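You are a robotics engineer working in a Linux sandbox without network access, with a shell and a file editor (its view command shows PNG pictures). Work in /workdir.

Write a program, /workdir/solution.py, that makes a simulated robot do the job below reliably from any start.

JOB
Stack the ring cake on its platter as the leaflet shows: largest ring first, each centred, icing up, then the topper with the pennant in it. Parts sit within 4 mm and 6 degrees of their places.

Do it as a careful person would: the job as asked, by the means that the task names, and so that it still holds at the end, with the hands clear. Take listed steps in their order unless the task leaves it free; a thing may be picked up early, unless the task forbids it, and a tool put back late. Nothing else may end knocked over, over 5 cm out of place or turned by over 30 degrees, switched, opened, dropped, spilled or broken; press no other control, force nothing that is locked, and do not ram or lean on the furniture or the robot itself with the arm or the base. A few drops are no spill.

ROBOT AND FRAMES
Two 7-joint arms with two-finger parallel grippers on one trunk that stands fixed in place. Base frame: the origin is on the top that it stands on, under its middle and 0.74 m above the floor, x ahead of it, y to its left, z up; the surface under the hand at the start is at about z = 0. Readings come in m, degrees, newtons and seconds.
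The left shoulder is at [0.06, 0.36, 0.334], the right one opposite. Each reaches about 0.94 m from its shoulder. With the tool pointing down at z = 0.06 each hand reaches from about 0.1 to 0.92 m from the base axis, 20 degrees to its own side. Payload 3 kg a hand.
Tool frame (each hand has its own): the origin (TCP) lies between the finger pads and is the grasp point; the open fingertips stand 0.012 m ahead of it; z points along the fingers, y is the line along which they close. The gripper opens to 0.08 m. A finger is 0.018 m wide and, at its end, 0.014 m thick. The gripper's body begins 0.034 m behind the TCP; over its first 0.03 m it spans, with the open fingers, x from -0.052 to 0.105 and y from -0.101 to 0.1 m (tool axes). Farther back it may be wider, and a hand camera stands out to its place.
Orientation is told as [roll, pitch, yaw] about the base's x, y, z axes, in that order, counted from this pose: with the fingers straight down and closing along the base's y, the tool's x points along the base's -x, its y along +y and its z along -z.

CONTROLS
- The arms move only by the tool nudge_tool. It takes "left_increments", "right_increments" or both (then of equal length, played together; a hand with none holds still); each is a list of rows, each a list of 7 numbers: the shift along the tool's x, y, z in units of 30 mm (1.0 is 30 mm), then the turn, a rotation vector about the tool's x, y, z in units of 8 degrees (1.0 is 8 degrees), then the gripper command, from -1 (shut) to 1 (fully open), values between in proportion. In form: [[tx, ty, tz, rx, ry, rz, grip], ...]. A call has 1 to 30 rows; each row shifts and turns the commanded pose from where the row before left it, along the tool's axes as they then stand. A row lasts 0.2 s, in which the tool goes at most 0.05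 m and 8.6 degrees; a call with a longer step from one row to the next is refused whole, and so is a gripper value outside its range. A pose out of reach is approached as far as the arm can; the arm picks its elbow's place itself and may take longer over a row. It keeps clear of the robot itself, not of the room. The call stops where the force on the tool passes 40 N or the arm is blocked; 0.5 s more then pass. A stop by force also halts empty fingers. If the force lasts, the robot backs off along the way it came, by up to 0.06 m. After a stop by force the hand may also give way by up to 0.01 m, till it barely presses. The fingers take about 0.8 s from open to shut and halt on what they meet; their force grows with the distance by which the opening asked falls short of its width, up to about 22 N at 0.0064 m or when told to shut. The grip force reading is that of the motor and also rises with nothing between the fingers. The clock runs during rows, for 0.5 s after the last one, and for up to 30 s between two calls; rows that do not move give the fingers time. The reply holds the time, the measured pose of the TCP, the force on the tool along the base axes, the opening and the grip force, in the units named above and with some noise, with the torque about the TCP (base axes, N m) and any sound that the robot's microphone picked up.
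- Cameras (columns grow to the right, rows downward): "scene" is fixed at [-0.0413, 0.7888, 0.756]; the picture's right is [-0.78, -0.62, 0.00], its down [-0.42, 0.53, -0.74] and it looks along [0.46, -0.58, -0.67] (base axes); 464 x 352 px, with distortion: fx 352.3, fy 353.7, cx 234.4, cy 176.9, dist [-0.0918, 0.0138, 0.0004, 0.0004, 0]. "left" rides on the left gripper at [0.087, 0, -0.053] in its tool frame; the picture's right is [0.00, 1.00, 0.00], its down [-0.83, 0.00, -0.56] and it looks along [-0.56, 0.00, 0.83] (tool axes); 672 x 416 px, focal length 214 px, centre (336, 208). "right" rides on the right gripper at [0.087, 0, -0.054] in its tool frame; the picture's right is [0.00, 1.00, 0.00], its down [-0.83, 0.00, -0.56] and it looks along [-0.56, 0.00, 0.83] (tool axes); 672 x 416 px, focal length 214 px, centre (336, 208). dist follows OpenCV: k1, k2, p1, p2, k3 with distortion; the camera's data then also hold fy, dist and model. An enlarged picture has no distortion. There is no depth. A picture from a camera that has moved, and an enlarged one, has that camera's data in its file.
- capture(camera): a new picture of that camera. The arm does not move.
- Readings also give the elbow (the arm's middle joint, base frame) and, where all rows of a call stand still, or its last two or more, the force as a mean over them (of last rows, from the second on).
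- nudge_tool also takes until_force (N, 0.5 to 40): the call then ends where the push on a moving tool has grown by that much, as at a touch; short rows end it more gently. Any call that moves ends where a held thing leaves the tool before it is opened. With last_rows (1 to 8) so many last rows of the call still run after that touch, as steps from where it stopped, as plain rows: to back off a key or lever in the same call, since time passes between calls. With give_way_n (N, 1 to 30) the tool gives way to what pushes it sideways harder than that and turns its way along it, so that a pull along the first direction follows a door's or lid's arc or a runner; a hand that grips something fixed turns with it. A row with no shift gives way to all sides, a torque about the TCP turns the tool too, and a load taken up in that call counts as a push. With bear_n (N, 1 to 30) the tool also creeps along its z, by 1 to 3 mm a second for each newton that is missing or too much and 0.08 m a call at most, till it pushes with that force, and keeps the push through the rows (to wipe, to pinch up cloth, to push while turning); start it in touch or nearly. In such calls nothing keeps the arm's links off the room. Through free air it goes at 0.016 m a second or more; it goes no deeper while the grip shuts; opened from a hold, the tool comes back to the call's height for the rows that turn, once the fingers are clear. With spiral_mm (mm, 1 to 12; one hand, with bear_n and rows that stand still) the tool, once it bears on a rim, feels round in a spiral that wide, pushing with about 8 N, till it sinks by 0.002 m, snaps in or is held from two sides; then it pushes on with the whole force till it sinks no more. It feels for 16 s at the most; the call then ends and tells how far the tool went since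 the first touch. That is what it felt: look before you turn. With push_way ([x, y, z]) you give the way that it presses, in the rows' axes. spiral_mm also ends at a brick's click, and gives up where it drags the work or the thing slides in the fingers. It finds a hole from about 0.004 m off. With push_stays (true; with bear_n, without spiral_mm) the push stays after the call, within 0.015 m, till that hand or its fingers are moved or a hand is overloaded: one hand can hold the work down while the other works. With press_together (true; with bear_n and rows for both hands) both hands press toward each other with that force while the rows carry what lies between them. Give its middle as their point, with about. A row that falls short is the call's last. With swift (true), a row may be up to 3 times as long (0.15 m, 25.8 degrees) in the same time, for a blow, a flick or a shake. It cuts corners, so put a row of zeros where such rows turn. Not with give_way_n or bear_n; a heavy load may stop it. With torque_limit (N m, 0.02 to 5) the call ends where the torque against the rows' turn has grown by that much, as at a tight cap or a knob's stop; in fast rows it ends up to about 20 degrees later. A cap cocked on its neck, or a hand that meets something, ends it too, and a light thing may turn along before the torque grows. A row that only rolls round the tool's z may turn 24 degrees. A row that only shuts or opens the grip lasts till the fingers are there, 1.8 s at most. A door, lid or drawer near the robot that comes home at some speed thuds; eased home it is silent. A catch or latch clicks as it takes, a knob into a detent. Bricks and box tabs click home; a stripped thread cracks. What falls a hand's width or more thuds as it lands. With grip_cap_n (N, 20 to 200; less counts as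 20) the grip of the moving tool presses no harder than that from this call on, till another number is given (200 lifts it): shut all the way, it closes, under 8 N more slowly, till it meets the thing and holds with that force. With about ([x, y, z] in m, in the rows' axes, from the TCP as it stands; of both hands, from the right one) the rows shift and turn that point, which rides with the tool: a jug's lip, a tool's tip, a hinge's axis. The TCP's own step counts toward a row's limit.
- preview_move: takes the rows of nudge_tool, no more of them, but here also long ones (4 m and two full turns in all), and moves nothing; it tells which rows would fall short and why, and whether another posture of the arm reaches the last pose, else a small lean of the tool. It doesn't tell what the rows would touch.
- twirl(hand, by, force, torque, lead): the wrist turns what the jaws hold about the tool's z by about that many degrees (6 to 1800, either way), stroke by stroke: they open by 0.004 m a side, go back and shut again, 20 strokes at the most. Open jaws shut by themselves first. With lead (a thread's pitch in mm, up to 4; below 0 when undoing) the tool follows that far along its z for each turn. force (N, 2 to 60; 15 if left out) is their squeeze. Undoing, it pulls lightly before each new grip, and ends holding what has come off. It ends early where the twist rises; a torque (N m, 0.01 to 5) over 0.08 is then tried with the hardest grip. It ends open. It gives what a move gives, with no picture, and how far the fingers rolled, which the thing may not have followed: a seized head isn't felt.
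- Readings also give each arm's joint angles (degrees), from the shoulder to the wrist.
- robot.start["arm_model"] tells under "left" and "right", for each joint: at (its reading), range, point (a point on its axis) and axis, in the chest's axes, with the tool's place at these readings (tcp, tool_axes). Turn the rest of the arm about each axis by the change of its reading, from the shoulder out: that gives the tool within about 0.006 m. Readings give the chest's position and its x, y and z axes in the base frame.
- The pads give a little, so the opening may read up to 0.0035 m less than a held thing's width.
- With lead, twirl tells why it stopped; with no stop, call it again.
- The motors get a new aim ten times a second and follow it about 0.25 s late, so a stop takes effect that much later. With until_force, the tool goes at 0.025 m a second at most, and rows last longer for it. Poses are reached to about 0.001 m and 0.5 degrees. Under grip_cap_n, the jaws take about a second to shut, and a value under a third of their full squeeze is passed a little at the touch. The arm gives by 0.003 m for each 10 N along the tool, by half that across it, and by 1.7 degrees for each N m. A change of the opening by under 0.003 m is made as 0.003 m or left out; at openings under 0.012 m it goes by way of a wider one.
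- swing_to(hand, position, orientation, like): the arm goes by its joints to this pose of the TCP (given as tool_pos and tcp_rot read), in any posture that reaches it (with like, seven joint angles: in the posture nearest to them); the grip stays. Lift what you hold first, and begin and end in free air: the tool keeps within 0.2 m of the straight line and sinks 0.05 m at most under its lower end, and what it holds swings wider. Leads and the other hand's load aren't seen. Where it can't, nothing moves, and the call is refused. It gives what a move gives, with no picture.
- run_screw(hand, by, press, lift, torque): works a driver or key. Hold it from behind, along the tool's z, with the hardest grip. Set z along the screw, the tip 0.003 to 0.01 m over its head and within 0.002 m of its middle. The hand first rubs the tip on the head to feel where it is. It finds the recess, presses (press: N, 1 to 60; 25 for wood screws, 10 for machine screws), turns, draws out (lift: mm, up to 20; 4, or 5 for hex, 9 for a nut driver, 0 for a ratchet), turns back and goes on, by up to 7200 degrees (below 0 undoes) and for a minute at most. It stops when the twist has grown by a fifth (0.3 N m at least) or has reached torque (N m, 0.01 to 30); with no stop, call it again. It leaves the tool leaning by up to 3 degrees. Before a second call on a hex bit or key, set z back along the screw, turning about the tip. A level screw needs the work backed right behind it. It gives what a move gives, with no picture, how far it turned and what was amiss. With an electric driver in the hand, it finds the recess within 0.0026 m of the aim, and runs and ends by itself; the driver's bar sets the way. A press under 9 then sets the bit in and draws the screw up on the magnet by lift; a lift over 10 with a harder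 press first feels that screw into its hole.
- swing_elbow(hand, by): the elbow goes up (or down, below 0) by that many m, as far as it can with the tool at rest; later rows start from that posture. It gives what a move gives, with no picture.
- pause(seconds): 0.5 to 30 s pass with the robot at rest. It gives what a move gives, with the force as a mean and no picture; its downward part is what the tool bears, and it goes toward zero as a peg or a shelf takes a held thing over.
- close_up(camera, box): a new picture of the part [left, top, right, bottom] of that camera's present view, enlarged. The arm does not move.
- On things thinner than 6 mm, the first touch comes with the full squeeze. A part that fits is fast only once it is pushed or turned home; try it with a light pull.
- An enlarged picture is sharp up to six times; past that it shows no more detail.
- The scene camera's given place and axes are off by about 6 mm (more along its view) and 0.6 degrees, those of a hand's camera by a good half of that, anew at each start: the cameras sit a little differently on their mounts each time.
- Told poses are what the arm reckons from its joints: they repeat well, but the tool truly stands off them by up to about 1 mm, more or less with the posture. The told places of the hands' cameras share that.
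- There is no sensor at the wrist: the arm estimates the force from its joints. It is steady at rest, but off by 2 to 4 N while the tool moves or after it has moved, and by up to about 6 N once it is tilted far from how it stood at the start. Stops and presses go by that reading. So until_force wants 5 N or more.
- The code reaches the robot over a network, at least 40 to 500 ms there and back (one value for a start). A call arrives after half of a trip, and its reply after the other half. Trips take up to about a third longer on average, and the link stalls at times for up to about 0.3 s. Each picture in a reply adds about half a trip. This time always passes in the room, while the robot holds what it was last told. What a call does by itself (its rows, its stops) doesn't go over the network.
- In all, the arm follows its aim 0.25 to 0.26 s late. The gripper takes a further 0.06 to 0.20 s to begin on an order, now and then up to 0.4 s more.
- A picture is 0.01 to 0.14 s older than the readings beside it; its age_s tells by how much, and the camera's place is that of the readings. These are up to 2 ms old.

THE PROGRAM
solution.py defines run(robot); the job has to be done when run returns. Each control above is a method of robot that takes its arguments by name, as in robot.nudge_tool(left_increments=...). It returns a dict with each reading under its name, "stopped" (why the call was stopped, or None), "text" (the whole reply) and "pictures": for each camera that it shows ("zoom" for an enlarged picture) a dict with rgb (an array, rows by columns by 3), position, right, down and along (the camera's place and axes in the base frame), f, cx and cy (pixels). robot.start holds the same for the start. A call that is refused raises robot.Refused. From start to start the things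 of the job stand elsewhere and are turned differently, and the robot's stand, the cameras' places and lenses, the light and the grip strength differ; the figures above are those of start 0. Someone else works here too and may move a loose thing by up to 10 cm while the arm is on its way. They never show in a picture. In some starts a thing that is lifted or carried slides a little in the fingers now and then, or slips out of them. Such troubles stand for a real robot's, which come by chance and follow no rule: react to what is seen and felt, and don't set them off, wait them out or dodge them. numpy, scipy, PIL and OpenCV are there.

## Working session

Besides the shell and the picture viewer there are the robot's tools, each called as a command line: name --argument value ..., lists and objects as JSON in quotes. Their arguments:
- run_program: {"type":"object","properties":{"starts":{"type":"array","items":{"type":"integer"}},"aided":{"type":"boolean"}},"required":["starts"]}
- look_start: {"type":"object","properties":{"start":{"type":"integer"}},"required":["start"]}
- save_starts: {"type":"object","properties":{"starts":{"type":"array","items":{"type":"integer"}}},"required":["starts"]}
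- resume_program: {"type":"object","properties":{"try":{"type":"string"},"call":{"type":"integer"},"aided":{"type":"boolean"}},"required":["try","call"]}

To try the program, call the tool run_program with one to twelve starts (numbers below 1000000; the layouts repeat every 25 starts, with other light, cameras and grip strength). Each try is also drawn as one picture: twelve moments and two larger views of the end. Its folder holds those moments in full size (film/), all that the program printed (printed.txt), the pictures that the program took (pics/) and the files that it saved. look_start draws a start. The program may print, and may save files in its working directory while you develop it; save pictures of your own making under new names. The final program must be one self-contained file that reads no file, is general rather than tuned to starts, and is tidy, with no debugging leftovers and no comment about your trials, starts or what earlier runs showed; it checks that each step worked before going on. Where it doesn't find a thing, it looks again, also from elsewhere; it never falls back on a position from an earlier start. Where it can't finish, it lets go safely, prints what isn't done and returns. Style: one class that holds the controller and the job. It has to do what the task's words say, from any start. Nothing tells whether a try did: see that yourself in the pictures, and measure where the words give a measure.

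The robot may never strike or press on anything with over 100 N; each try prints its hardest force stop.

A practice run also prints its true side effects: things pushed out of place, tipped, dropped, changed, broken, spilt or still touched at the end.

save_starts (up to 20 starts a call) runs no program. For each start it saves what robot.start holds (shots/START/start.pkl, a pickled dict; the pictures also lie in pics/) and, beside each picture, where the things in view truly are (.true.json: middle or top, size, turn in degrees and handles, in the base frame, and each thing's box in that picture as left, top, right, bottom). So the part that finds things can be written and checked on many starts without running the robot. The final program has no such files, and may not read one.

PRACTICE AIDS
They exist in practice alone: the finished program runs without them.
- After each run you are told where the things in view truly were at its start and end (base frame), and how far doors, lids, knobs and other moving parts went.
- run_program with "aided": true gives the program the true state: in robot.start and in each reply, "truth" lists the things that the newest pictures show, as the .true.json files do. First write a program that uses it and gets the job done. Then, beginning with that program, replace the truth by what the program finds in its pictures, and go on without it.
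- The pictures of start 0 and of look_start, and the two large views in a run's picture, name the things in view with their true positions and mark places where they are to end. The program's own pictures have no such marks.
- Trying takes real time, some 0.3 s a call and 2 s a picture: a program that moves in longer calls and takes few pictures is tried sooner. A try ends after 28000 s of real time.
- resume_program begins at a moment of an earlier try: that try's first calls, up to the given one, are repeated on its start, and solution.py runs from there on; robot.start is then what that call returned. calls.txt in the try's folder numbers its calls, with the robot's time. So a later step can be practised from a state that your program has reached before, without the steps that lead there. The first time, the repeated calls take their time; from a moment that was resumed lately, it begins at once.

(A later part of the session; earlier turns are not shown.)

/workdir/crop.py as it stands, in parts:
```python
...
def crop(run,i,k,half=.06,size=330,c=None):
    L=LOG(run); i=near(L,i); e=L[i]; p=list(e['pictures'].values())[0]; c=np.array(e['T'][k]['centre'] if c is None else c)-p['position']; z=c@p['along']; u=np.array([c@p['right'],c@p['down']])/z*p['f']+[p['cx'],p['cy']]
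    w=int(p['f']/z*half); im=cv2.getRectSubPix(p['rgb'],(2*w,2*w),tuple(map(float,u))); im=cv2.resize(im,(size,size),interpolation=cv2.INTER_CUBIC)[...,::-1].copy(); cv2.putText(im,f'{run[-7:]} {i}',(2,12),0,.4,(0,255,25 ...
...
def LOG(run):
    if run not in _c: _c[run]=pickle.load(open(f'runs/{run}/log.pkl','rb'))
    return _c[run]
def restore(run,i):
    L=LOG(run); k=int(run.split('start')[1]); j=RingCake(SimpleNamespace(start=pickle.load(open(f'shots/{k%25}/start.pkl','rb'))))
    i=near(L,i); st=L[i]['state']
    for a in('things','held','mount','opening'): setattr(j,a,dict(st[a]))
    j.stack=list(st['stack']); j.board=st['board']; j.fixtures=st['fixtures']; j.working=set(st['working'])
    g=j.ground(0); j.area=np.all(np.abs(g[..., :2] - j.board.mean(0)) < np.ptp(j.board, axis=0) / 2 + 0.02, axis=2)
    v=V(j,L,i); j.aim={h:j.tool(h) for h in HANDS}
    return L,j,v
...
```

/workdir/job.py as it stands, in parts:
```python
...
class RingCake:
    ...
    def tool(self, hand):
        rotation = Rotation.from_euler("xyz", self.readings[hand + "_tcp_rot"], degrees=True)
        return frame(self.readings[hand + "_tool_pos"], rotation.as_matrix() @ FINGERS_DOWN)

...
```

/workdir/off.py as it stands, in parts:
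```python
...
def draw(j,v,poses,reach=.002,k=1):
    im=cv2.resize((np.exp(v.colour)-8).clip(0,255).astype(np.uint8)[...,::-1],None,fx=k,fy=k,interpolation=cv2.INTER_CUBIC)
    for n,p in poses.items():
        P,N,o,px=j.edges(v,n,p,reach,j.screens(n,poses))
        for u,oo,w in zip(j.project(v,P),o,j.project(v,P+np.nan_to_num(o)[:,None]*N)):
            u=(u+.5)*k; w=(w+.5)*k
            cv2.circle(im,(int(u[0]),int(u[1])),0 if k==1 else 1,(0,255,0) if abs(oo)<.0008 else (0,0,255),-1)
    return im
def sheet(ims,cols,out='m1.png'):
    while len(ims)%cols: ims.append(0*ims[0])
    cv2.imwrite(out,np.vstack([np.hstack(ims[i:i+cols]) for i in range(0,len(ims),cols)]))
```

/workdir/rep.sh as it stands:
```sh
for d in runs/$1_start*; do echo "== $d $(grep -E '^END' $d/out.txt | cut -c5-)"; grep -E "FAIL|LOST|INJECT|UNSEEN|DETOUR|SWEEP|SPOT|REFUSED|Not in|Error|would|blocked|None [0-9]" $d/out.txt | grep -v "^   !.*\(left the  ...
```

run_program --starts '[16,17,23,24,26,27]' --aided true

```text
start 16: the program ran to its end; ended at 658 s after 391 calls; force stops 0; side effects: none; picture: runs/039_start16/film.png
truly, at the start (base frame, m): almond cake ring middle [0.44, -0.255, 0.012], turned -90.0 degrees; almond cake ring middle [0.445, -0.075, 0.012], turned -90.0 degrees; almond cake ring middle [0.45, 0.445, 0.012], turned -90.0 degrees; almond cake ring middle [0.285, 0.005, 0.012], turned -90.0 degrees; almond cake ring middle [0.31, 0.385, 0.012], turned -90.0 degrees; almond cake ring middle [0.295, -0.14, 0.012], turned -90.0 degrees; almond cake ring middle [0.29, -0.275, 0.012], turned -90.0 degrees; almond cake ring middle [0.47, 0.07, 0.012], turned -90.0 degrees; almond cake ring middle [0.449, 0.314, 0.012], turned -73.0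 degrees; almond cake ring middle [0.33, 0.498, 0.012], turned -90.0 degrees; almond cake ring middle [0.44, -0.255, 0.012], turned -90.0 degrees; striped cake topper middle [0.485, 0.225, 0.029], turned -90.0 degrees; cake pennant middle [0.485, 0.14, 0.046], turned -90.0 degrees; ring cake leaflet middle [0.63, 0.095, 0.133], turned -90.0 degrees; cake platter middle [0.3, 0.2, 0.015], turned -90.0 degrees; yellow t-shirt middle [0.356, -0.425, 0.045], its own corners (two of the hem, then the upper outer ends) [[0.354, -0.488, 0.007], [0.351, -0.436, 0.006], [0.452, -0.369, 0.006], [0.273, -0.474, 0.006]], the middle of its top edge [0.38, -0.372, 0.021], 16% lying open
truly, at the end (base frame, m): almond cake ring middle [0.301, 0.201, 0.032], turned -30.0 degrees; almond cake ring middle [0.301, 0.2, 0.045], turned -55.0 degrees; almond cake ring middle [0.3, 0.199, 0.058], turned -140.0 degrees; almond cake ring middle [0.3, 0.201, 0.071], turned -85.0 degrees; almond cake ring middle [0.301, 0.199, 0.084], turned -140.0 degrees; almond cake ring middle [0.3, 0.202, 0.097], turned -65.0 degrees; almond cake ring middle [0.301, 0.203, 0.11], turned -60.0 degrees; almond cake ring middle [0.301, 0.201, 0.123], turned -75.0 degrees; almond cake ring middle [0.3, 0.199, 0.136], turned -103.0 degrees; almond cake ring middle [0.3, 0.198, 0.149], turned -151.0 degrees; almond cake ring middle [0.302, 0.202, 0.162], turned -53.0 degrees; striped cake topper middle [0.302, 0.202, 0.178], turned -77.0 degrees; cake pennant middle [0.302, 0.182, 0.215], turned -89.0 degrees

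start 17: the program ran to its end; ended at 690 s after 439 calls; force stops 0; side effects: none; picture: runs/039_start17/film.png
truly, at the start (base frame, m): almond cake ring middle [0.44, -0.255, 0.012], turned -90.0 degrees; almond cake ring middle [0.445, -0.075, 0.012], turned -90.0 degrees; almond cake ring middle [0.45, 0.445, 0.012], turned -90.0 degrees; almond cake ring middle [0.285, 0.005, 0.012], turned -90.0 degrees; almond cake ring middle [0.31, 0.385, 0.012], turned -90.0 degrees; almond cake ring middle [0.295, -0.14, 0.012], turned -90.0 degrees; almond cake ring middle [0.273, -0.285, 0.012], turned -170.0 degrees; almond cake ring middle [0.47, 0.07, 0.012], turned -90.0 degrees; almond cake ring middle [0.465, 0.31, 0.012], turned -90.0 degrees; almond cake ring middle [0.33, 0.498, 0.012], turned -90.0 degrees; almond cake ring middle [0.44, -0.255, 0.012], turned -90.0 degrees; striped cake topper middle [0.485, 0.225, 0.029], turned -90.0 degrees; cake pennant middle [0.485, 0.14, 0.046], turned -90.0 degrees; ring cake leaflet middle [0.63, 0.095, 0.133], turned -90.0 degrees; cake platter middle [0.3, 0.2, 0.015], turned -90.0 degrees; pastry board middle [0.36, 0.095, 0.013], turned -90.0 degrees
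truly, at the end (base frame, m): almond cake ring middle [0.301, 0.2, 0.032], turned -30.0 degrees; almond cake ring middle [0.3, 0.2, 0.045], turned -54.0 degrees; almond cake ring middle [0.3, 0.199, 0.058], turned -140.0 degrees; almond cake ring middle [0.3, 0.201, 0.071], turned -86.0 degrees; almond cake ring middle [0.299, 0.199, 0.084], turned -130.0 degrees; almond cake ring middle [0.299, 0.201, 0.097], turned -65.0 degrees; almond cake ring middle [0.3, 0.202, 0.11], turned -140.0 degrees; almond cake ring middle [0.301, 0.201, 0.123], turned -75.0 degrees; almond cake ring middle [0.299, 0.197, 0.136], turned -120.0 degrees; almond cake ring middle [0.301, 0.199, 0.149], turned -159.0 degrees; almond cake ring middle [0.3, 0.201, 0.162], turned -33.0 degrees; striped cake topper middle [0.3, 0.201, 0.178], turned -79.0 degrees; cake pennant middle [0.3, 0.181, 0.215], turned -90.0 degrees

start 23: the program ran to its end; ended at 660 s after 433 calls; force stops 0; side effects: none; picture: runs/039_start23/film.png
truly, at the start (base frame, m): almond cake ring middle [0.44, -0.205, 0.012], turned -90.0 degrees; almond cake ring middle [0.445, -0.025, 0.012], turned -90.0 degrees; almond cake ring middle [0.45, 0.495, 0.012], turned -90.0 degrees; almond cake ring middle [0.285, 0.055, 0.012], turned -90.0 degrees; almond cake ring middle [0.31, 0.435, 0.012], turned -90.0 degrees; almond cake ring middle [0.295, -0.09, 0.012], turned -90.0 degrees; almond cake ring middle [0.29, -0.225, 0.012], turned -90.0 degrees; almond cake ring middle [0.47, 0.12, 0.012], turned -90.0 degrees; almond cake ring middle [0.465, 0.36, 0.012], turned -90.0 degrees; almond cake ring middle [0.33, 0.548, 0.012], turned -90.0 degrees; almond cake ring middle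 [0.44, -0.205, 0.012], turned -90.0 degrees; striped cake topper middle [0.485, 0.275, 0.029], turned -90.0 degrees; cake pennant middle [0.485, 0.19, 0.046], turned -90.0 degrees; ring cake leaflet middle [0.63, 0.145, 0.133], turned -90.0 degrees; yellow t-shirt middle [0.356, -0.375, 0.045], its own corners (two of the hem, then the upper outer ends) [[0.354, -0.438, 0.007], [0.351, -0.386, 0.006], [0.452, -0.319, 0.006], [0.273, -0.424, 0.006]], the middle of its top edge [0.38, -0.322, 0.021], 16% lying open; pastry board middle [0.36, 0.145, 0.013], turned -90.0 degrees
truly, at the end (base frame, m): almond cake ring middle [0.3, 0.25, 0.032], turned 0.0 degrees; almond cake ring middle [0.3, 0.251, 0.045], turned -65.0 degrees; almond cake ring middle [0.3, 0.25, 0.058], turned -130.0 degrees; almond cake ring middle [0.299, 0.251, 0.071], turned -85.0 degrees; almond cake ring middle [0.301, 0.249, 0.084], turned -130.0 degrees; almond cake ring middle [0.301, 0.251, 0.097], turned -75.0 degrees; almond cake ring middle [0.3, 0.251, 0.11], turned -80.0 degrees; almond cake ring middle [0.3, 0.251, 0.123], turned -75.0 degrees; almond cake ring middle [0.302, 0.25, 0.136], turned -90.0 degrees; almond cake ring middle [0.301, 0.25, 0.149], turned -131.0 degrees; almond cake ring middle [0.302, 0.251, 0.162], turned -38.0 degrees; striped cake topper middle [0.301, 0.251, 0.178], turned -70.0 degrees; cake pennant middle [0.301, 0.231, 0.215], turned -90.0 degrees

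start 24: the program ran to its end; ended at 520 s after 317 calls; force stops 0; side effects: none; picture: runs/039_start24/film.png
truly, at the start (base frame, m): almond cake ring middle [0.44, -0.205, 0.012], turned -90.0 degrees; almond cake ring middle [0.445, -0.025, 0.012], turned -90.0 degrees; almond cake ring middle [0.45, 0.495, 0.012], turned -90.0 degrees; almond cake ring middle [0.285, 0.055, 0.012], turned -90.0 degrees; almond cake ring middle [0.31, 0.435, 0.012], turned -90.0 degrees; almond cake ring middle [0.295, -0.09, 0.012], turned -90.0 degrees; almond cake ring middle [0.29, -0.225, 0.012], turned -90.0 degrees; almond cake ring middle [0.47, 0.12, 0.012], turned -90.0 degrees; almond cake ring middle [0.465, 0.36, 0.012], turned -90.0 degrees; almond cake ring middle [0.33, 0.548, 0.012], turned -90.0 degrees; almond cake ring middle [0.44, -0.205, 0.012], turned -90.0 degrees; striped cake topper middle [0.485, 0.275, 0.029], turned -90.0 degrees; cake pennant middle [0.485, 0.19, 0.046], turned -90.0 degrees; ring cake leaflet middle [0.63, 0.145, 0.133], turned -90.0 degrees; yellow t-shirt middle [0.356, -0.375, 0.045], its own corners (two of the hem, then the upper outer ends) [[0.354, -0.438, 0.007], [0.351, -0.386, 0.006], [0.452, -0.319, 0.006], [0.273, -0.424, 0.006]], the middle of its top edge [0.38, -0.322, 0.021], 16% lying open; cake platter middle [0.3, 0.25, 0.015], turned -90.0 degrees
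truly, at the end (base frame, m): almond cake ring middle [0.3, 0.249, 0.032], turned 10.0 degrees; almond cake ring middle [0.299, 0.25, 0.045], turned -65.0 degrees; almond cake ring middle [0.3, 0.249, 0.058], turned -130.0 degrees; almond cake ring middle [0.299, 0.251, 0.071], turned -85.0 degrees; almond cake ring middle [0.301, 0.249, 0.084], turned -130.0 degrees; almond cake ring middle [0.299, 0.251, 0.097], turned -75.0 degrees; almond cake ring middle [0.299, 0.25, 0.11], turned -79.0 degrees; almond cake ring middle [0.3, 0.251, 0.123], turned -75.0 degrees; almond cake ring middle [0.33, 0.548, 0.012], turned -90.0 degrees; almond cake ring middle [0.44, -0.205, 0.012], turned -90.0 degrees; striped cake topper middle [0.485, 0.275, 0.029], turned -90.0 degrees; cake pennant middle [0.485, 0.19, 0.046], turned -90.0 degrees

start 26: the program ran to its end; ended at 918 s after 527 calls; force stops 0; side effects: none; picture: runs/039_start26/film.png
truly, at the start (base frame, m): almond cake ring middle [0.44, -0.205, 0.012], turned -90.0 degrees; almond cake ring middle [0.445, -0.025, 0.012], turned -90.0 degrees; almond cake ring middle [0.45, 0.495, 0.012], turned -90.0 degrees; almond cake ring middle [0.285, 0.055, 0.012], turned -90.0 degrees; almond cake ring middle [0.31, 0.435, 0.012], turned -90.0 degrees; almond cake ring middle [0.295, -0.09, 0.012], turned -90.0 degrees; almond cake ring middle [0.274, -0.222, 0.012], turned 20.0 degrees; almond cake ring middle [0.47, 0.12, 0.012], turned -90.0 degrees; almond cake ring middle [0.446, 0.347, 0.012], turned -2.0 degrees; almond cake ring middle [0.33, 0.548, 0.012], turned -90.0 degrees; almond cake ring middle [0.44, -0.205, 0.012], turned -90.0 degrees; striped cake topper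 middle [0.485, 0.275, 0.029], turned -90.0 degrees; cake pennant middle [0.485, 0.19, 0.046], turned -90.0 degrees; ring cake leaflet middle [0.63, 0.145, 0.133], turned -90.0 degrees; pastry board middle [0.36, 0.145, 0.013], turned -90.0 degrees; cake platter middle [0.3, 0.25, 0.015], turned -90.0 degrees
truly, at the end (base frame, m): almond cake ring middle [0.302, 0.25, 0.032], turned 10.0 degrees; almond cake ring middle [0.301, 0.25, 0.045], turned -65.0 degrees; almond cake ring middle [0.3, 0.249, 0.058], turned -130.0 degrees; almond cake ring middle [0.3, 0.251, 0.071], turned -85.0 degrees; almond cake ring middle [0.301, 0.249, 0.084], turned -130.0 degrees; almond cake ring middle [0.3, 0.251, 0.097], turned -76.0 degrees; almond cake ring middle [0.3, 0.251, 0.11], turned 40.0 degrees; almond cake ring middle [0.301, 0.251, 0.123], turned -75.0 degrees; almond cake ring middle [0.301, 0.249, 0.136], turned -32.0 degrees; almond cake ring middle [0.301, 0.249, 0.149], turned -136.0 degrees; almond cake ring middle [0.302, 0.252, 0.162], turned -36.0 degrees; striped cake topper middle [0.302, 0.251, 0.178], turned -82.0 degrees; cake pennant middle [0.428, 0.231, 0.007], turned 124.0 degrees

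start 27: the program ran to its end; ended at 567 s after 402 calls; force stops 0; side effects: none; picture: runs/039_start27/film.png
truly, at the start (base frame, m): almond cake ring middle [0.44, -0.205, 0.012], turned -90.0 degrees; almond cake ring middle [0.445, -0.025, 0.012], turned -90.0 degrees; almond cake ring middle [0.45, 0.495, 0.012], turned -90.0 degrees; almond cake ring middle [0.285, 0.055, 0.012], turned -90.0 degrees; almond cake ring middle [0.31, 0.435, 0.012], turned -90.0 degrees; almond cake ring middle [0.295, -0.09, 0.012], turned -90.0 degrees; almond cake ring middle [0.29, -0.225, 0.012], turned -90.0 degrees; almond cake ring middle [0.47, 0.12, 0.012], turned -90.0 degrees; almond cake ring middle [0.448, 0.346, 0.012], turned 7.0 degrees; almond cake ring middle [0.33, 0.548, 0.012], turned -90.0 degrees; almond cake ring middle [0.44, -0.205, 0.012], turned -90.0 degrees; striped cake topper middle [0.485, 0.275, 0.029], turned -90.0 degrees; cake pennant middle [0.485, 0.19, 0.046], turned -90.0 degrees; ring cake leaflet middle [0.63, 0.145, 0.133], turned -90.0 degrees; cake platter middle [0.3, 0.25, 0.015], turned -90.0 degrees; pastry board middle [0.36, 0.145, 0.013], turned -90.0 degrees
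truly, at the end (base frame, m): almond cake ring middle [0.3, 0.251, 0.032], turned 10.0 degrees; almond cake ring middle [0.3, 0.251, 0.045], turned -65.0 degrees; almond cake ring middle [0.3, 0.25, 0.058], turned -140.0 degrees; almond cake ring middle [0.3, 0.251, 0.071], turned -85.0 degrees; almond cake ring middle [0.3, 0.249, 0.084], turned -130.0 degrees; almond cake ring middle [0.3, 0.251, 0.097], turned -75.0 degrees; almond cake ring middle [0.3, 0.25, 0.11], turned -70.0 degrees; almond cake ring middle [0.301, 0.252, 0.123], turned -76.0 degrees; almond cake ring middle [0.3, 0.252, 0.136], turned -24.0 degrees; almond cake ring middle [0.3, 0.249, 0.149], turned -154.0 degrees; almond cake ring middle [0.299, 0.25, 0.162], turned 93.0 degrees; striped cake topper middle [0.3, 0.251, 0.178], turned -78.0 degrees; cake pennant middle [0.3, 0.23, 0.215], turned -90.0 degrees
```

```bash
cd /workdir; r=$(ls runs | tail -1 | cut -c1-3); bash rep.sh $r 150 12
```

```text
== runs/039_start16 150:1,1 140:1,0 130:0,-1 120:0,1 110:1,-1 100:0,2 90:1,3 80:1,1 70:0,-1 60:0,-2 50:2,2 topper:2,2 pennant:2,0/3 657.0
   see 110 0.04 50.5,-48.9,-0.4 FAIL
   SPOT 110 True 1.00 0.5,0.2,-0.4 128
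   check 110 FAIL -40.4,232.8,-72.0 true -41.0,234.0,-19.6 0 234.7
   INJECT 60 [0.3479, 0.3911, 0.0855] call 244
   held 60 0.07 UNSEEN [0.347, 0.395, 0.012] tilt 0 yaw -107.0 0.0553 0.0
   LOST 60 [0.3485, 0.3914, 0.1256] 445.8
   SPOT 60 True 1.00 0.1,0.5,-0.4 261
   check 60 FAIL 47.5,195.4,-137.0 true 47.0,195.0,-19.6 0 450.6
   INJECT 50 [0.4146, -0.1738, 0.0488] call 299
   held 50 0.12 UNSEEN [0.421, -0.196, 0.012] tilt 0 yaw -83.0 0.045 0.1
   LOST 50 [0.4143, -0.1735, 0.0887] 529.0
   SPOT 50 True 1.00 0.4,1.1,-0.4 316
== runs/039_start17 150:1,0 140:0,0 130:0,-1 120:0,1 110:-1,-1 100:-1,1 90:0,2 80:1,1 70:-1,-3 60:1,-1 50:0,1 topper:0,1 pennant:0,-1 690.0
   see 140 0.04 23.1,79.6,-0.4 FAIL
   SPOT 140 True 0.99 1.2,0.0,-0.4 61
   check 140 FAIL 122.7,-354.8,-33.0 true 122.0,-355.0,-19.6 0 111.8
   held 70 0.89 UNSEEN [0.465, 0.311, 0.012] tilt 0 yaw -90.0 0.0651 0.1
   LOST 70 [0.4669, 0.3099, 0.0907] 380.0
   SPOT 70 True 1.00 0.2,-0.8,-0.4 231
   check 70 FAIL 164.7,110.2,-124.0 true 165.0,111.0,-19.6 0 384.4
   INJECT 70 [0.2999, 0.1964, 0.1579] call 247
   LOST 70 [0.3, 0.1968, 0.1987] 424.8
   held 60 0.93 UNSEEN [0.33, 0.498, 0.012] tilt 0 yaw -90.0 0.0554 0.1
   LOST 60 [0.3312, 0.4978, 0.0908] 452.2
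   SPOT 60 True 1.00 0.1,0.3,-0.4 284
== runs/039_start23 150:0,0 140:0,1 130:0,0 120:-1,1 110:1,-1 100:1,1 90:0,1 80:0,1 70:2,0 60:1,0 50:2,1 topper:1,1 pennant:1,-1 659.1
   INJECT 70 [0.4668, 0.3591, 0.0498] call 214
   held 70 0.88 UNSEEN [0.465, 0.36, 0.012] tilt 0 yaw -90.0 0.065 0.1
   LOST 70 [0.4664, 0.359, 0.0902] 366.2
   SPOT 70 True 1.00 1.5,-0.2,-0.4 231
   check 70 FAIL 165.6,110.1,-124.0 true 165.0,110.0,-19.6 0 370.3
   INJECT 60 [0.3041, 0.2486, 0.1804] call 267
   held 60 0.18 UNSEEN [0.309, 0.267, 0.149] tilt 0 yaw -132.0 0.0554 0.1
   LOST 60 [0.3039, 0.2492, 0.2205] 438.6
   check 60 FAIL 7.9,17.3,0.0 true 9.0,17.0,117.4 0 442.6
   SPOT 60 True 1.00 0.9,-0.1,-0.4 303
   check 60 FAIL 31.9,298.3,-137.0 true 32.0,298.0,-19.6 0 471.0
   INJECT 50 [0.3785, -0.0035, 0.0485] call 341
== runs/039_start24 150:0,-1 140:-1,0 130:0,-1 120:-1,1 110:1,-1 100:-1,1 90:-1,0 80:0,1 70:26,17 60:30,298 50:140,-455 topper:185,25 pennant:185,-42 520.1
   INJECT 70 [0.3225, 0.2622, 0.1658] call 214
   held 70 0.59 UNSEEN [0.326, 0.267, 0.136] tilt 0 yaw -90.0 0.0646 0.1
   LOST 70 [0.3224, 0.2622, 0.2064] 369.5
   see 70 0.31 -25.7,-17.3,-0.4 FAIL
   SPOT 70 False 0.44 [0.326, 0.267, 0.136] tilt 0 yaw -90.0 235
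   SPOT 70 False 0.00 [0.326, 0.267, 0.136] tilt 0 yaw -90.0 241
   SPOT 70 False 0.00 [0.326, 0.267, 0.136] tilt 0 yaw -90.0 247
   SPOT 70 False 0.00 [0.326, 0.267, 0.136] tilt 0 yaw -90.0 253
   SPOT 70 True 0.46 FALLEN mid [0.334, 0.539, 0.021] tilt 15 head 58 | [0.326, 0.267, 0.136] tilt 0 yaw -90.0 259
   SPOT 70 False 0.27 [0.326, 0.267, 0.136] tilt 0 yaw -90.0 267
   SPOT 70 False 0.32 [0.326, 0.267, 0.136] tilt 0 yaw -90.0 273
   check 70 FAIL False true 26.0,17.0,104.4 0 447.1
== runs/039_start26 150:2,0 140:1,0 130:0,-1 120:0,1 110:1,-1 100:0,1 90:0,1 80:1,1 70:1,-1 60:1,-1 50:2,2 topper:2,1 pennant:128,-1/89 917.2
   SPOT pennant False 0.33 [0.485, 0.19, 0.046] tilt 2 yaw -90.0 31
   SPOT 50 True 1.00 1.2,1.3,-0.4 264
   check 50 FAIL 140.3,-454.6,-150.0 true 140.0,-456.0,-19.6 0 413.3
   INJECT 50 [0.3779, -0.0033, 0.048] call 276
   held 50 0.09 UNSEEN [0.381, -0.014, 0.012] tilt 0 yaw -70.0 0.0454 0.1
   LOST 50 [0.3783, -0.0033, 0.0877] 444.4
   SPOT 50 True 1.00 1.5,0.3,-0.4 293
   check 50 FAIL 81.7,-263.6,-150.0 true 81.0,-264.0,-19.6 0 448.8
   SPOT pennant True 0.57 FALLEN mid [0.511, 0.187, 0.01] tilt 94 head 89 | [0.485, 0.19, 0.046] tilt 3 yaw -90.0 342
   SPOT pennant False 0.43 [0.485, 0.19, 0.046] tilt 3 yaw -90.0 350
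   SPOT pennant True 0.59 FALLEN mid [0.225, 0.129, 0.014] tilt 103 head -162 | [0.485, 0.19, 0.046] tilt 3 yaw -90.0 356
   SPOT pennant True 0.63 0.7,-0.8,1.0 364
   held 50 0.79 d -1.3,-1.1,-7.7 err -1.2,-1.3,1.7 tilt 0.4/0 0.0451 0.5
== runs/039_start27 150:0,1 140:0,1 130:0,0 120:0,1 110:0,-1 100:0,1 90:0,0 80:1,2 70:0,2 60:0,-1 50:-1,0/180 topper:0,1 pennant:0,-2/3 567.1
   see 120 0.04 -41.3,-36.8,-0.4 FAIL
   SPOT 120 True 1.00 -1.5,0.7,-0.4 104
   check 120 FAIL 23.8,-157.2,-59.0 true 25.0,-158.0,-19.6 0 168.2
   INJECT 70 [0.2995, 0.2495, 0.1589] call 222
   LOST 70 [0.2996, 0.2487, 0.1983] 348.1
   INJECT 60 [0.3205, 0.4257, 0.1053] call 251
   held 60 0.07 UNSEEN [0.319, 0.428, 0.012] tilt 0 yaw -109.0 0.0555 0.0
   LOST 60 [0.3203, 0.4258, 0.1451] 381.5
   SPOT 60 True 1.00 -0.6,0.2,-0.4 268
   check 60 FAIL 19.0,178.4,-137.0 true 19.0,178.0,-19.6 0 385.1
   INJECT 50 [0.3237, 0.1693, 0.1888] call 306
   held 50 0.25 UNSEEN [0.351, 0.12, 0.012] tilt 180 yaw 93.0 0.0453 0.0
```

```bash
cd /workdir; grep -n "pennant" runs/039_start26/out.txt | cut -c1-170 | sed -n '2,60p' | grep -v "None [0-9]" | tail -42; grep -n "INJECT\|LOST\|check.*FAIL" runs/039_start23/out.txt | tail -5 | cut -c1-120;  grep -n -A12 "INJECT 50" runs/039_start27/out.txt | cut -c1-140
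```

```text
133:   SPOT pennant True 0.57 FALLEN mid [0.511, 0.187, 0.01] tilt 94 head 89 | [0.485, 0.19, 0.046] tilt 3 yaw -90.0 342
134:   SPOT pennant False 0.43 [0.485, 0.19, 0.046] tilt 3 yaw -90.0 350
135:   SPOT pennant True 0.59 FALLEN mid [0.225, 0.129, 0.014] tilt 103 head -162 | [0.485, 0.19, 0.046] tilt 3 yaw -90.0 356
136:   SPOT pennant True 0.63 0.7,-0.8,1.0 364
137:PLAN pennant ('right', ([0.486, 0.208, 0.075], 90, 0), ([0.303, 0.252, 0.244], 90, 0)) 559.8 364
138:   see pennant 0.45 1.9,-0.2,1.0 
139:   see pennant 0.66 1.6,0.6,1.0 
150:   SPOT pennant False 0.38 [0.428, 0.231, 0.007] tilt 89 yaw 124.0 414
151:   SPOT pennant False 0.36 [0.428, 0.231, 0.007] tilt 89 yaw 124.0 420
152:   SPOT pennant False 0.36 [0.428, 0.231, 0.007] tilt 89 yaw 124.0 426
153:   SPOT pennant True 0.61 FALLEN mid [0.502, 0.219, 0.019] tilt 87 head 91 | [0.428, 0.231, 0.007] tilt 89 yaw 124.0 432
154:   SPOT pennant False 0.36 [0.428, 0.231, 0.007] tilt 89 yaw 124.0 440
155:   SPOT pennant False 0.38 [0.428, 0.231, 0.007] tilt 89 yaw 124.0 446
156:   SPOT pennant True 0.72 FALLEN mid [0.492, 0.21, 0.026] tilt 78 head 98 | [0.428, 0.231, 0.007] tilt 89 yaw 124.0 452
157:   SPOT pennant False 0.38 [0.428, 0.231, 0.007] tilt 89 yaw 124.0 460
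158:   check pennant FAIL False true 128.0,-0.5,-25.0 89 758.1
165:   SPOT pennant True 0.55 FALLEN mid [0.405, 0.21, 0.046] tilt 0 head 0 | [0.428, 0.231, 0.007] tilt 89 yaw 124.0 474
166:   SPOT pennant False 0.36 [0.428, 0.231, 0.007] tilt 89 yaw 124.0 482
167:   SPOT pennant False 0.32 [0.428, 0.231, 0.007] tilt 89 yaw 124.0 488
168:   SPOT pennant True 0.72 FALLEN mid [0.502, 0.219, 0.019] tilt 88 head 91 | [0.428, 0.231, 0.007] tilt 89 yaw 124.0 494
169:   SPOT pennant False 0.35 [0.428, 0.231, 0.007] tilt 89 yaw 124.0 502
170:   SPOT pennant False 0.38 [0.428, 0.231, 0.007] tilt 89 yaw 124.0 508
171:   SPOT pennant True 0.71 FALLEN mid [0.49, 0.208, 0.028] tilt 76 head 100 | [0.428, 0.231, 0.007] tilt 89 yaw 124.0 514
172:   SPOT pennant False 0.39 [0.428, 0.231, 0.007] tilt 89 yaw 124.0 522
173:Not in place: pennant
174:END 150:2,0 140:1,0 130:0,-1 120:0,1 110:1,-1 100:0,1 90:0,1 80:1,1 70:1,-1 60:1,-1 50:2,2 topper:2,1 pennant:128,-1/89 917.2
107:   check 60 FAIL 7.9,17.3,0.0 true 9.0,17.0,117.4 0 442.6
115:   check 60 FAIL 31.9,298.3,-137.0 true 32.0,298.0,-19.6 0 471.0
134:   INJECT 50 [0.3785, -0.0035, 0.0485] call 341
136:   LOST 50 [0.3788, -0.0037, 0.088] 543.1
138:   check 50 FAIL 86.3,-279.0,-150.0 true 87.0,-279.0,-19.6 0 547.7
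121:   INJECT 50 [0.3237, 0.1693, 0.1888] call 306
122-   held 50 0.25 UNSEEN [0.351, 0.12, 0.012] tilt 180 yaw 93.0 0.0453 0.0
123-   LOST 50 [0.3239, 0.1691, 0.2285] 450.5
124-   SPOT 50 True 1.00 FALLEN mid [0.35, 0.119, 0.012] tilt 0 head 0 | [0.351, 0.12, 0.012] tilt 180 yaw 93.0 325
125-   check 50 FAIL 50.9,-130.5,-150.0 true 51.0,-130.0,-19.6 180 461.0
126-   see platter 0.96 -0.8,-0.2,0.0 
127-   see 60 1.00 -0.1,-0.4,-0.4 
128-   check 60  0.8,-1.2,0.0 true 0.0,-1.0,117.4 0 464.6
129-PLAN 50 ('right', ([0.35, 0.119, 0.019], 100, 0), ([0.299, 0.25, 0.168], 100, 0)) 464.6 329
130-   see 50 0.94 FALLEN mid [0.349, 0.122, 0.012] tilt 0 head 0 | [0.351, 0.12, 0.012] tilt 180 yaw 93.0 
131-   see 50 0.92 FALLEN mid [0.349, 0.122, 0.012] tilt 0 head 0 | [0.351, 0.12, 0.012] tilt 180 yaw 93.0 
132-   ! 482.9 nudge_tool stopped in row 2 (right hand): the held thing left the tool; the commanded pose is now the measured one None 
133-   grip 0.045 0.0438 3.2 z 0.0191 
```

```bash
cd /workdir; sed -n 140,149p runs/039_start26/out.txt | cut -c1-170; for f in runs/0{2,3}*/out.txt; do awk -v f=$f '/INJECT/{inj=NR} /^   LOST/{ if (!inj || NR-inj>4) print f, $0} /^   held/ && $4=="d"{split($5,a,","); if (a[3]<-3) print f,"slide",$2,$5, (prev ~ /grip/ ? "at lift":"later")} {prev=$0}' $f; done | cut -c6-110; python - <<'EOF'
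from crop import *
sheet([crop('039_start26',i,'pennant',.09,400) for i in (414,420,432)]+[crop('039_start27',i,50,.045,400) for i in (325,)]+[crop('039_start23',i,50,.045,400) for i in (358,)]+[crop('039_start24',231,70,.07,400)],3)
EOF
```

```text
   grip 0.0 0.006 37.4 z 0.0751 
   see platter 0.96 1.2,1.2,0.0 
   sight 0.93 FAIL
   see platter 0.94 1.1,1.5,0.0 
   sight 0.93 FAIL
   see platter 0.95 1.1,1.5,0.0 
   sight 0.93 FAIL
   ! 638.9 nudge_tool stopped in row 9 (right hand): the force on the tool changed by as much as was asked; the commanded pose now l None 
   SHORT 18.8 [0.9, 0.6, 1.1]
   SPOT platter True 0.91 0.6,-0.6,0.0 410
031_start15/out.txt slide topper -0.8,-0.6,-11.1 later
031_start21/out.txt slide topper -0.6,-0.1,-10.5 later
037_start21/out.txt    LOST pennant [0.3525, -0.0007, 0.3597] 902.9
039_start17/out.txt    LOST 70 [0.4669, 0.3099, 0.0907] 380.0
039_start17/out.txt    LOST 60 [0.3312, 0.4978, 0.0908] 452.2
039_start17/out.txt    LOST 50 [0.4399, -0.2566, 0.0885] 567.7
039_start26/out.txt slide 50 -1.3,-1.1,-7.7 at liftawk: fatal: cannot open file `runs/02*/out.txt' for reading: No such file or directory
```

View /workdir/m1.png

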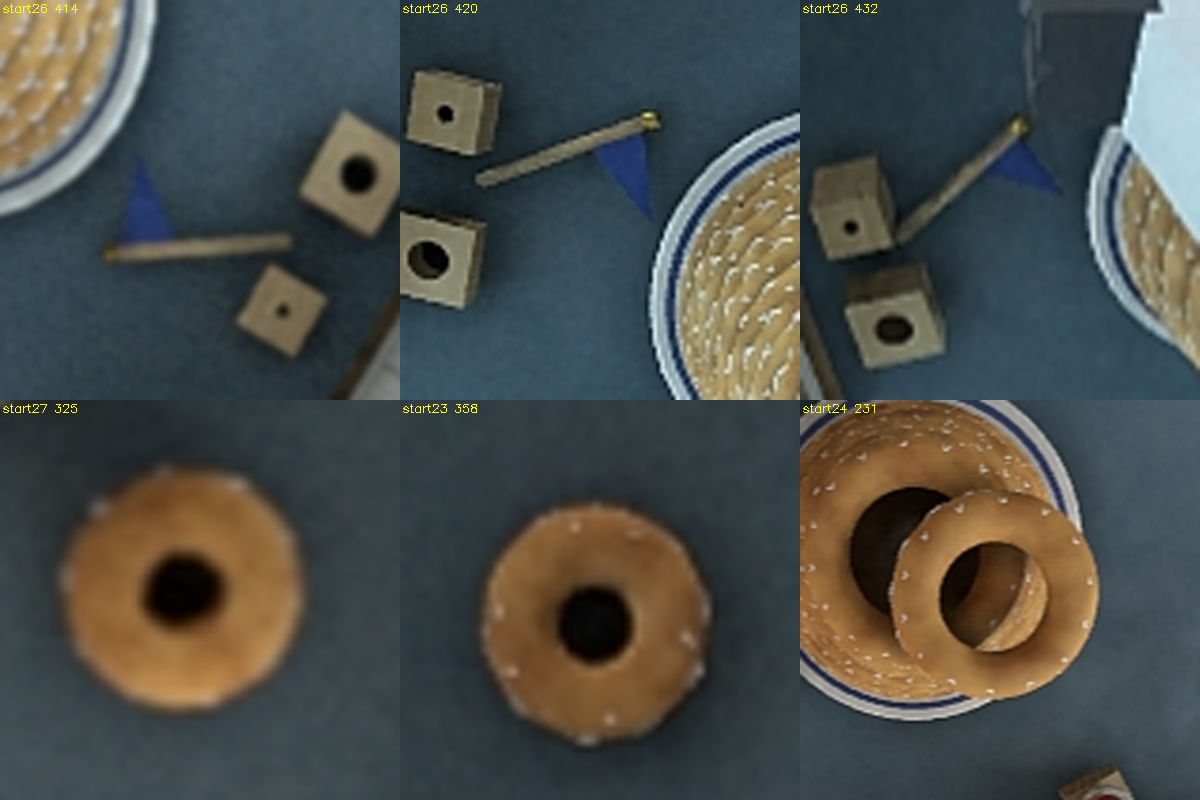

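```bash
cd /workdir; grep -B5 "LOST" runs/039_start17/out.txt | grep -v "^   see\|^--" | cut -c1-140; grep -h "^   grip 0.0[456]5" runs/039_start{16,17,23,26,27}/out.txt | awk '{printf "%s/%s/%s ", $2,$3,$4}'; python - <<'EOF'
from crop import *
L=LOG('039_start26'); idx=[i for i,e in enumerate(L) if e['tag'].startswith('sight')][:2]; print(idx,L[idx[0]]['T']['pennant'],L[idx[0]]['last']['right_tool_pos'])
ims=[]
for i in idx:
    L,j,v=restore('039_start26',i); p=j.tool('right')@j.held['right'][1]; ims.append(draw(j,v,{'pennant':p,'topper':j.things['topper']}))
sheet(ims,2)
EOF
```

```text
   ! 370.9 nudge_tool stopped in row 2 (left hand): the held thing left the tool; the commanded pose is now the measured one None 
   grip 0.065 0.0597 9.0 z 0.02 
   held 70 0.89 UNSEEN [0.465, 0.311, 0.012] tilt 0 yaw -90.0 0.0651 0.1
   LOST 70 [0.4669, 0.3099, 0.0907] 380.0
   ! 403.1 nudge_tool stopped in row 2 (left hand): the held thing left the tool; the commanded pose is now the measured one None 
   grip 0.065 0.0601 9.2 z 0.0202 
   held 70 0.91 d -0.1,0.6,0.0 err -0.5,0.5,0.2 tilt 0.7/0 0.0651 1.2
   INJECT 70 [0.2999, 0.1964, 0.1579] call 247
   held 70 0.57 d 0.0,0.0,0.0 err 0.1,1.9,13.2 tilt 0.2/0 0.0651 0.1
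   LOST 70 [0.3, 0.1968, 0.1987] 424.8
   ! 442.9 nudge_tool stopped in row 2 (left hand): the held thing left the tool; the commanded pose is now the measured one None 
   grip 0.055 0.0491 8.5 z 0.0204 
   held 60 0.93 UNSEEN [0.33, 0.498, 0.012] tilt 0 yaw -90.0 0.0554 0.1
   LOST 60 [0.3312, 0.4978, 0.0908] 452.2
   grip 0.055 0.0538 2.1 z 0.0204 
   held 60 0.98 d -0.4,0.5,-0.0 err -0.6,-0.2,-0.3 tilt 0.8/0 0.0534 1.9
   ! 482.1 nudge_tool None thud 
   INJECT 60 [0.3498, 0.3302, 0.136] call 300
   held 60 0.07 UNSEEN [0.35, 0.335, 0.012] tilt 0 yaw -114.0 0.0546 0.0
   LOST 60 [0.3498, 0.33, 0.176] 498.4
   ! 558.4 nudge_tool stopped in row 2 (right hand): the held thing left the tool; the commanded pose is now the measured one None 
   grip 0.045 0.0398 9.5 z 0.0186 
   held 50 0.12 UNSEEN [0.441, -0.256, 0.012] tilt 0 yaw -92.0 0.0449 0.0
   LOST 50 [0.4399, -0.2566, 0.0885] 567.7
0.065/0.065/2.5 0.055/0.0553/1.8 0.055/0.055/2.5 0.045/0.045/2.3 0.045/0.0452/2.6 0.065/0.0597/9.0 0.065/0.0601/9.2 0.055/0.0491/8.5 0.055/0.0538/2.1 0.055/0.0554/1.1 0.045/0.0398/9.5 0.045/0.0456/2.1 0.065/0.0653/1.8 0.065/0.0574/8.1 0.055/0.0554/1.4 0.055/0.0541/2.3 0.055/0.0554/1.5 0.045/0.0446/1.7 0.045/0.0449/1.8 0.065/0.0655/2.2 0.055/0.0553/1.2 0.045/0.0394/16.4 0.045/0.0454/3.0 0.045/0.044/3.0 0.065/0.0636/1.7 0.055/0.0555/1.5 0.055/0.0543/2.2 0.045/0.0444/2.0 0.045/0.0438/3.2 [380, 381] {'name': 'cake pennant', 'centre': [0.303, 0.232, 0.262], 'size': [0.046, 0.009, 0.084], 'yaw': -92.0, 'tilt': 3, 'foot_top_z': [0.218, 0.305]} [0.3042, 0.2515, 0.2905]
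```

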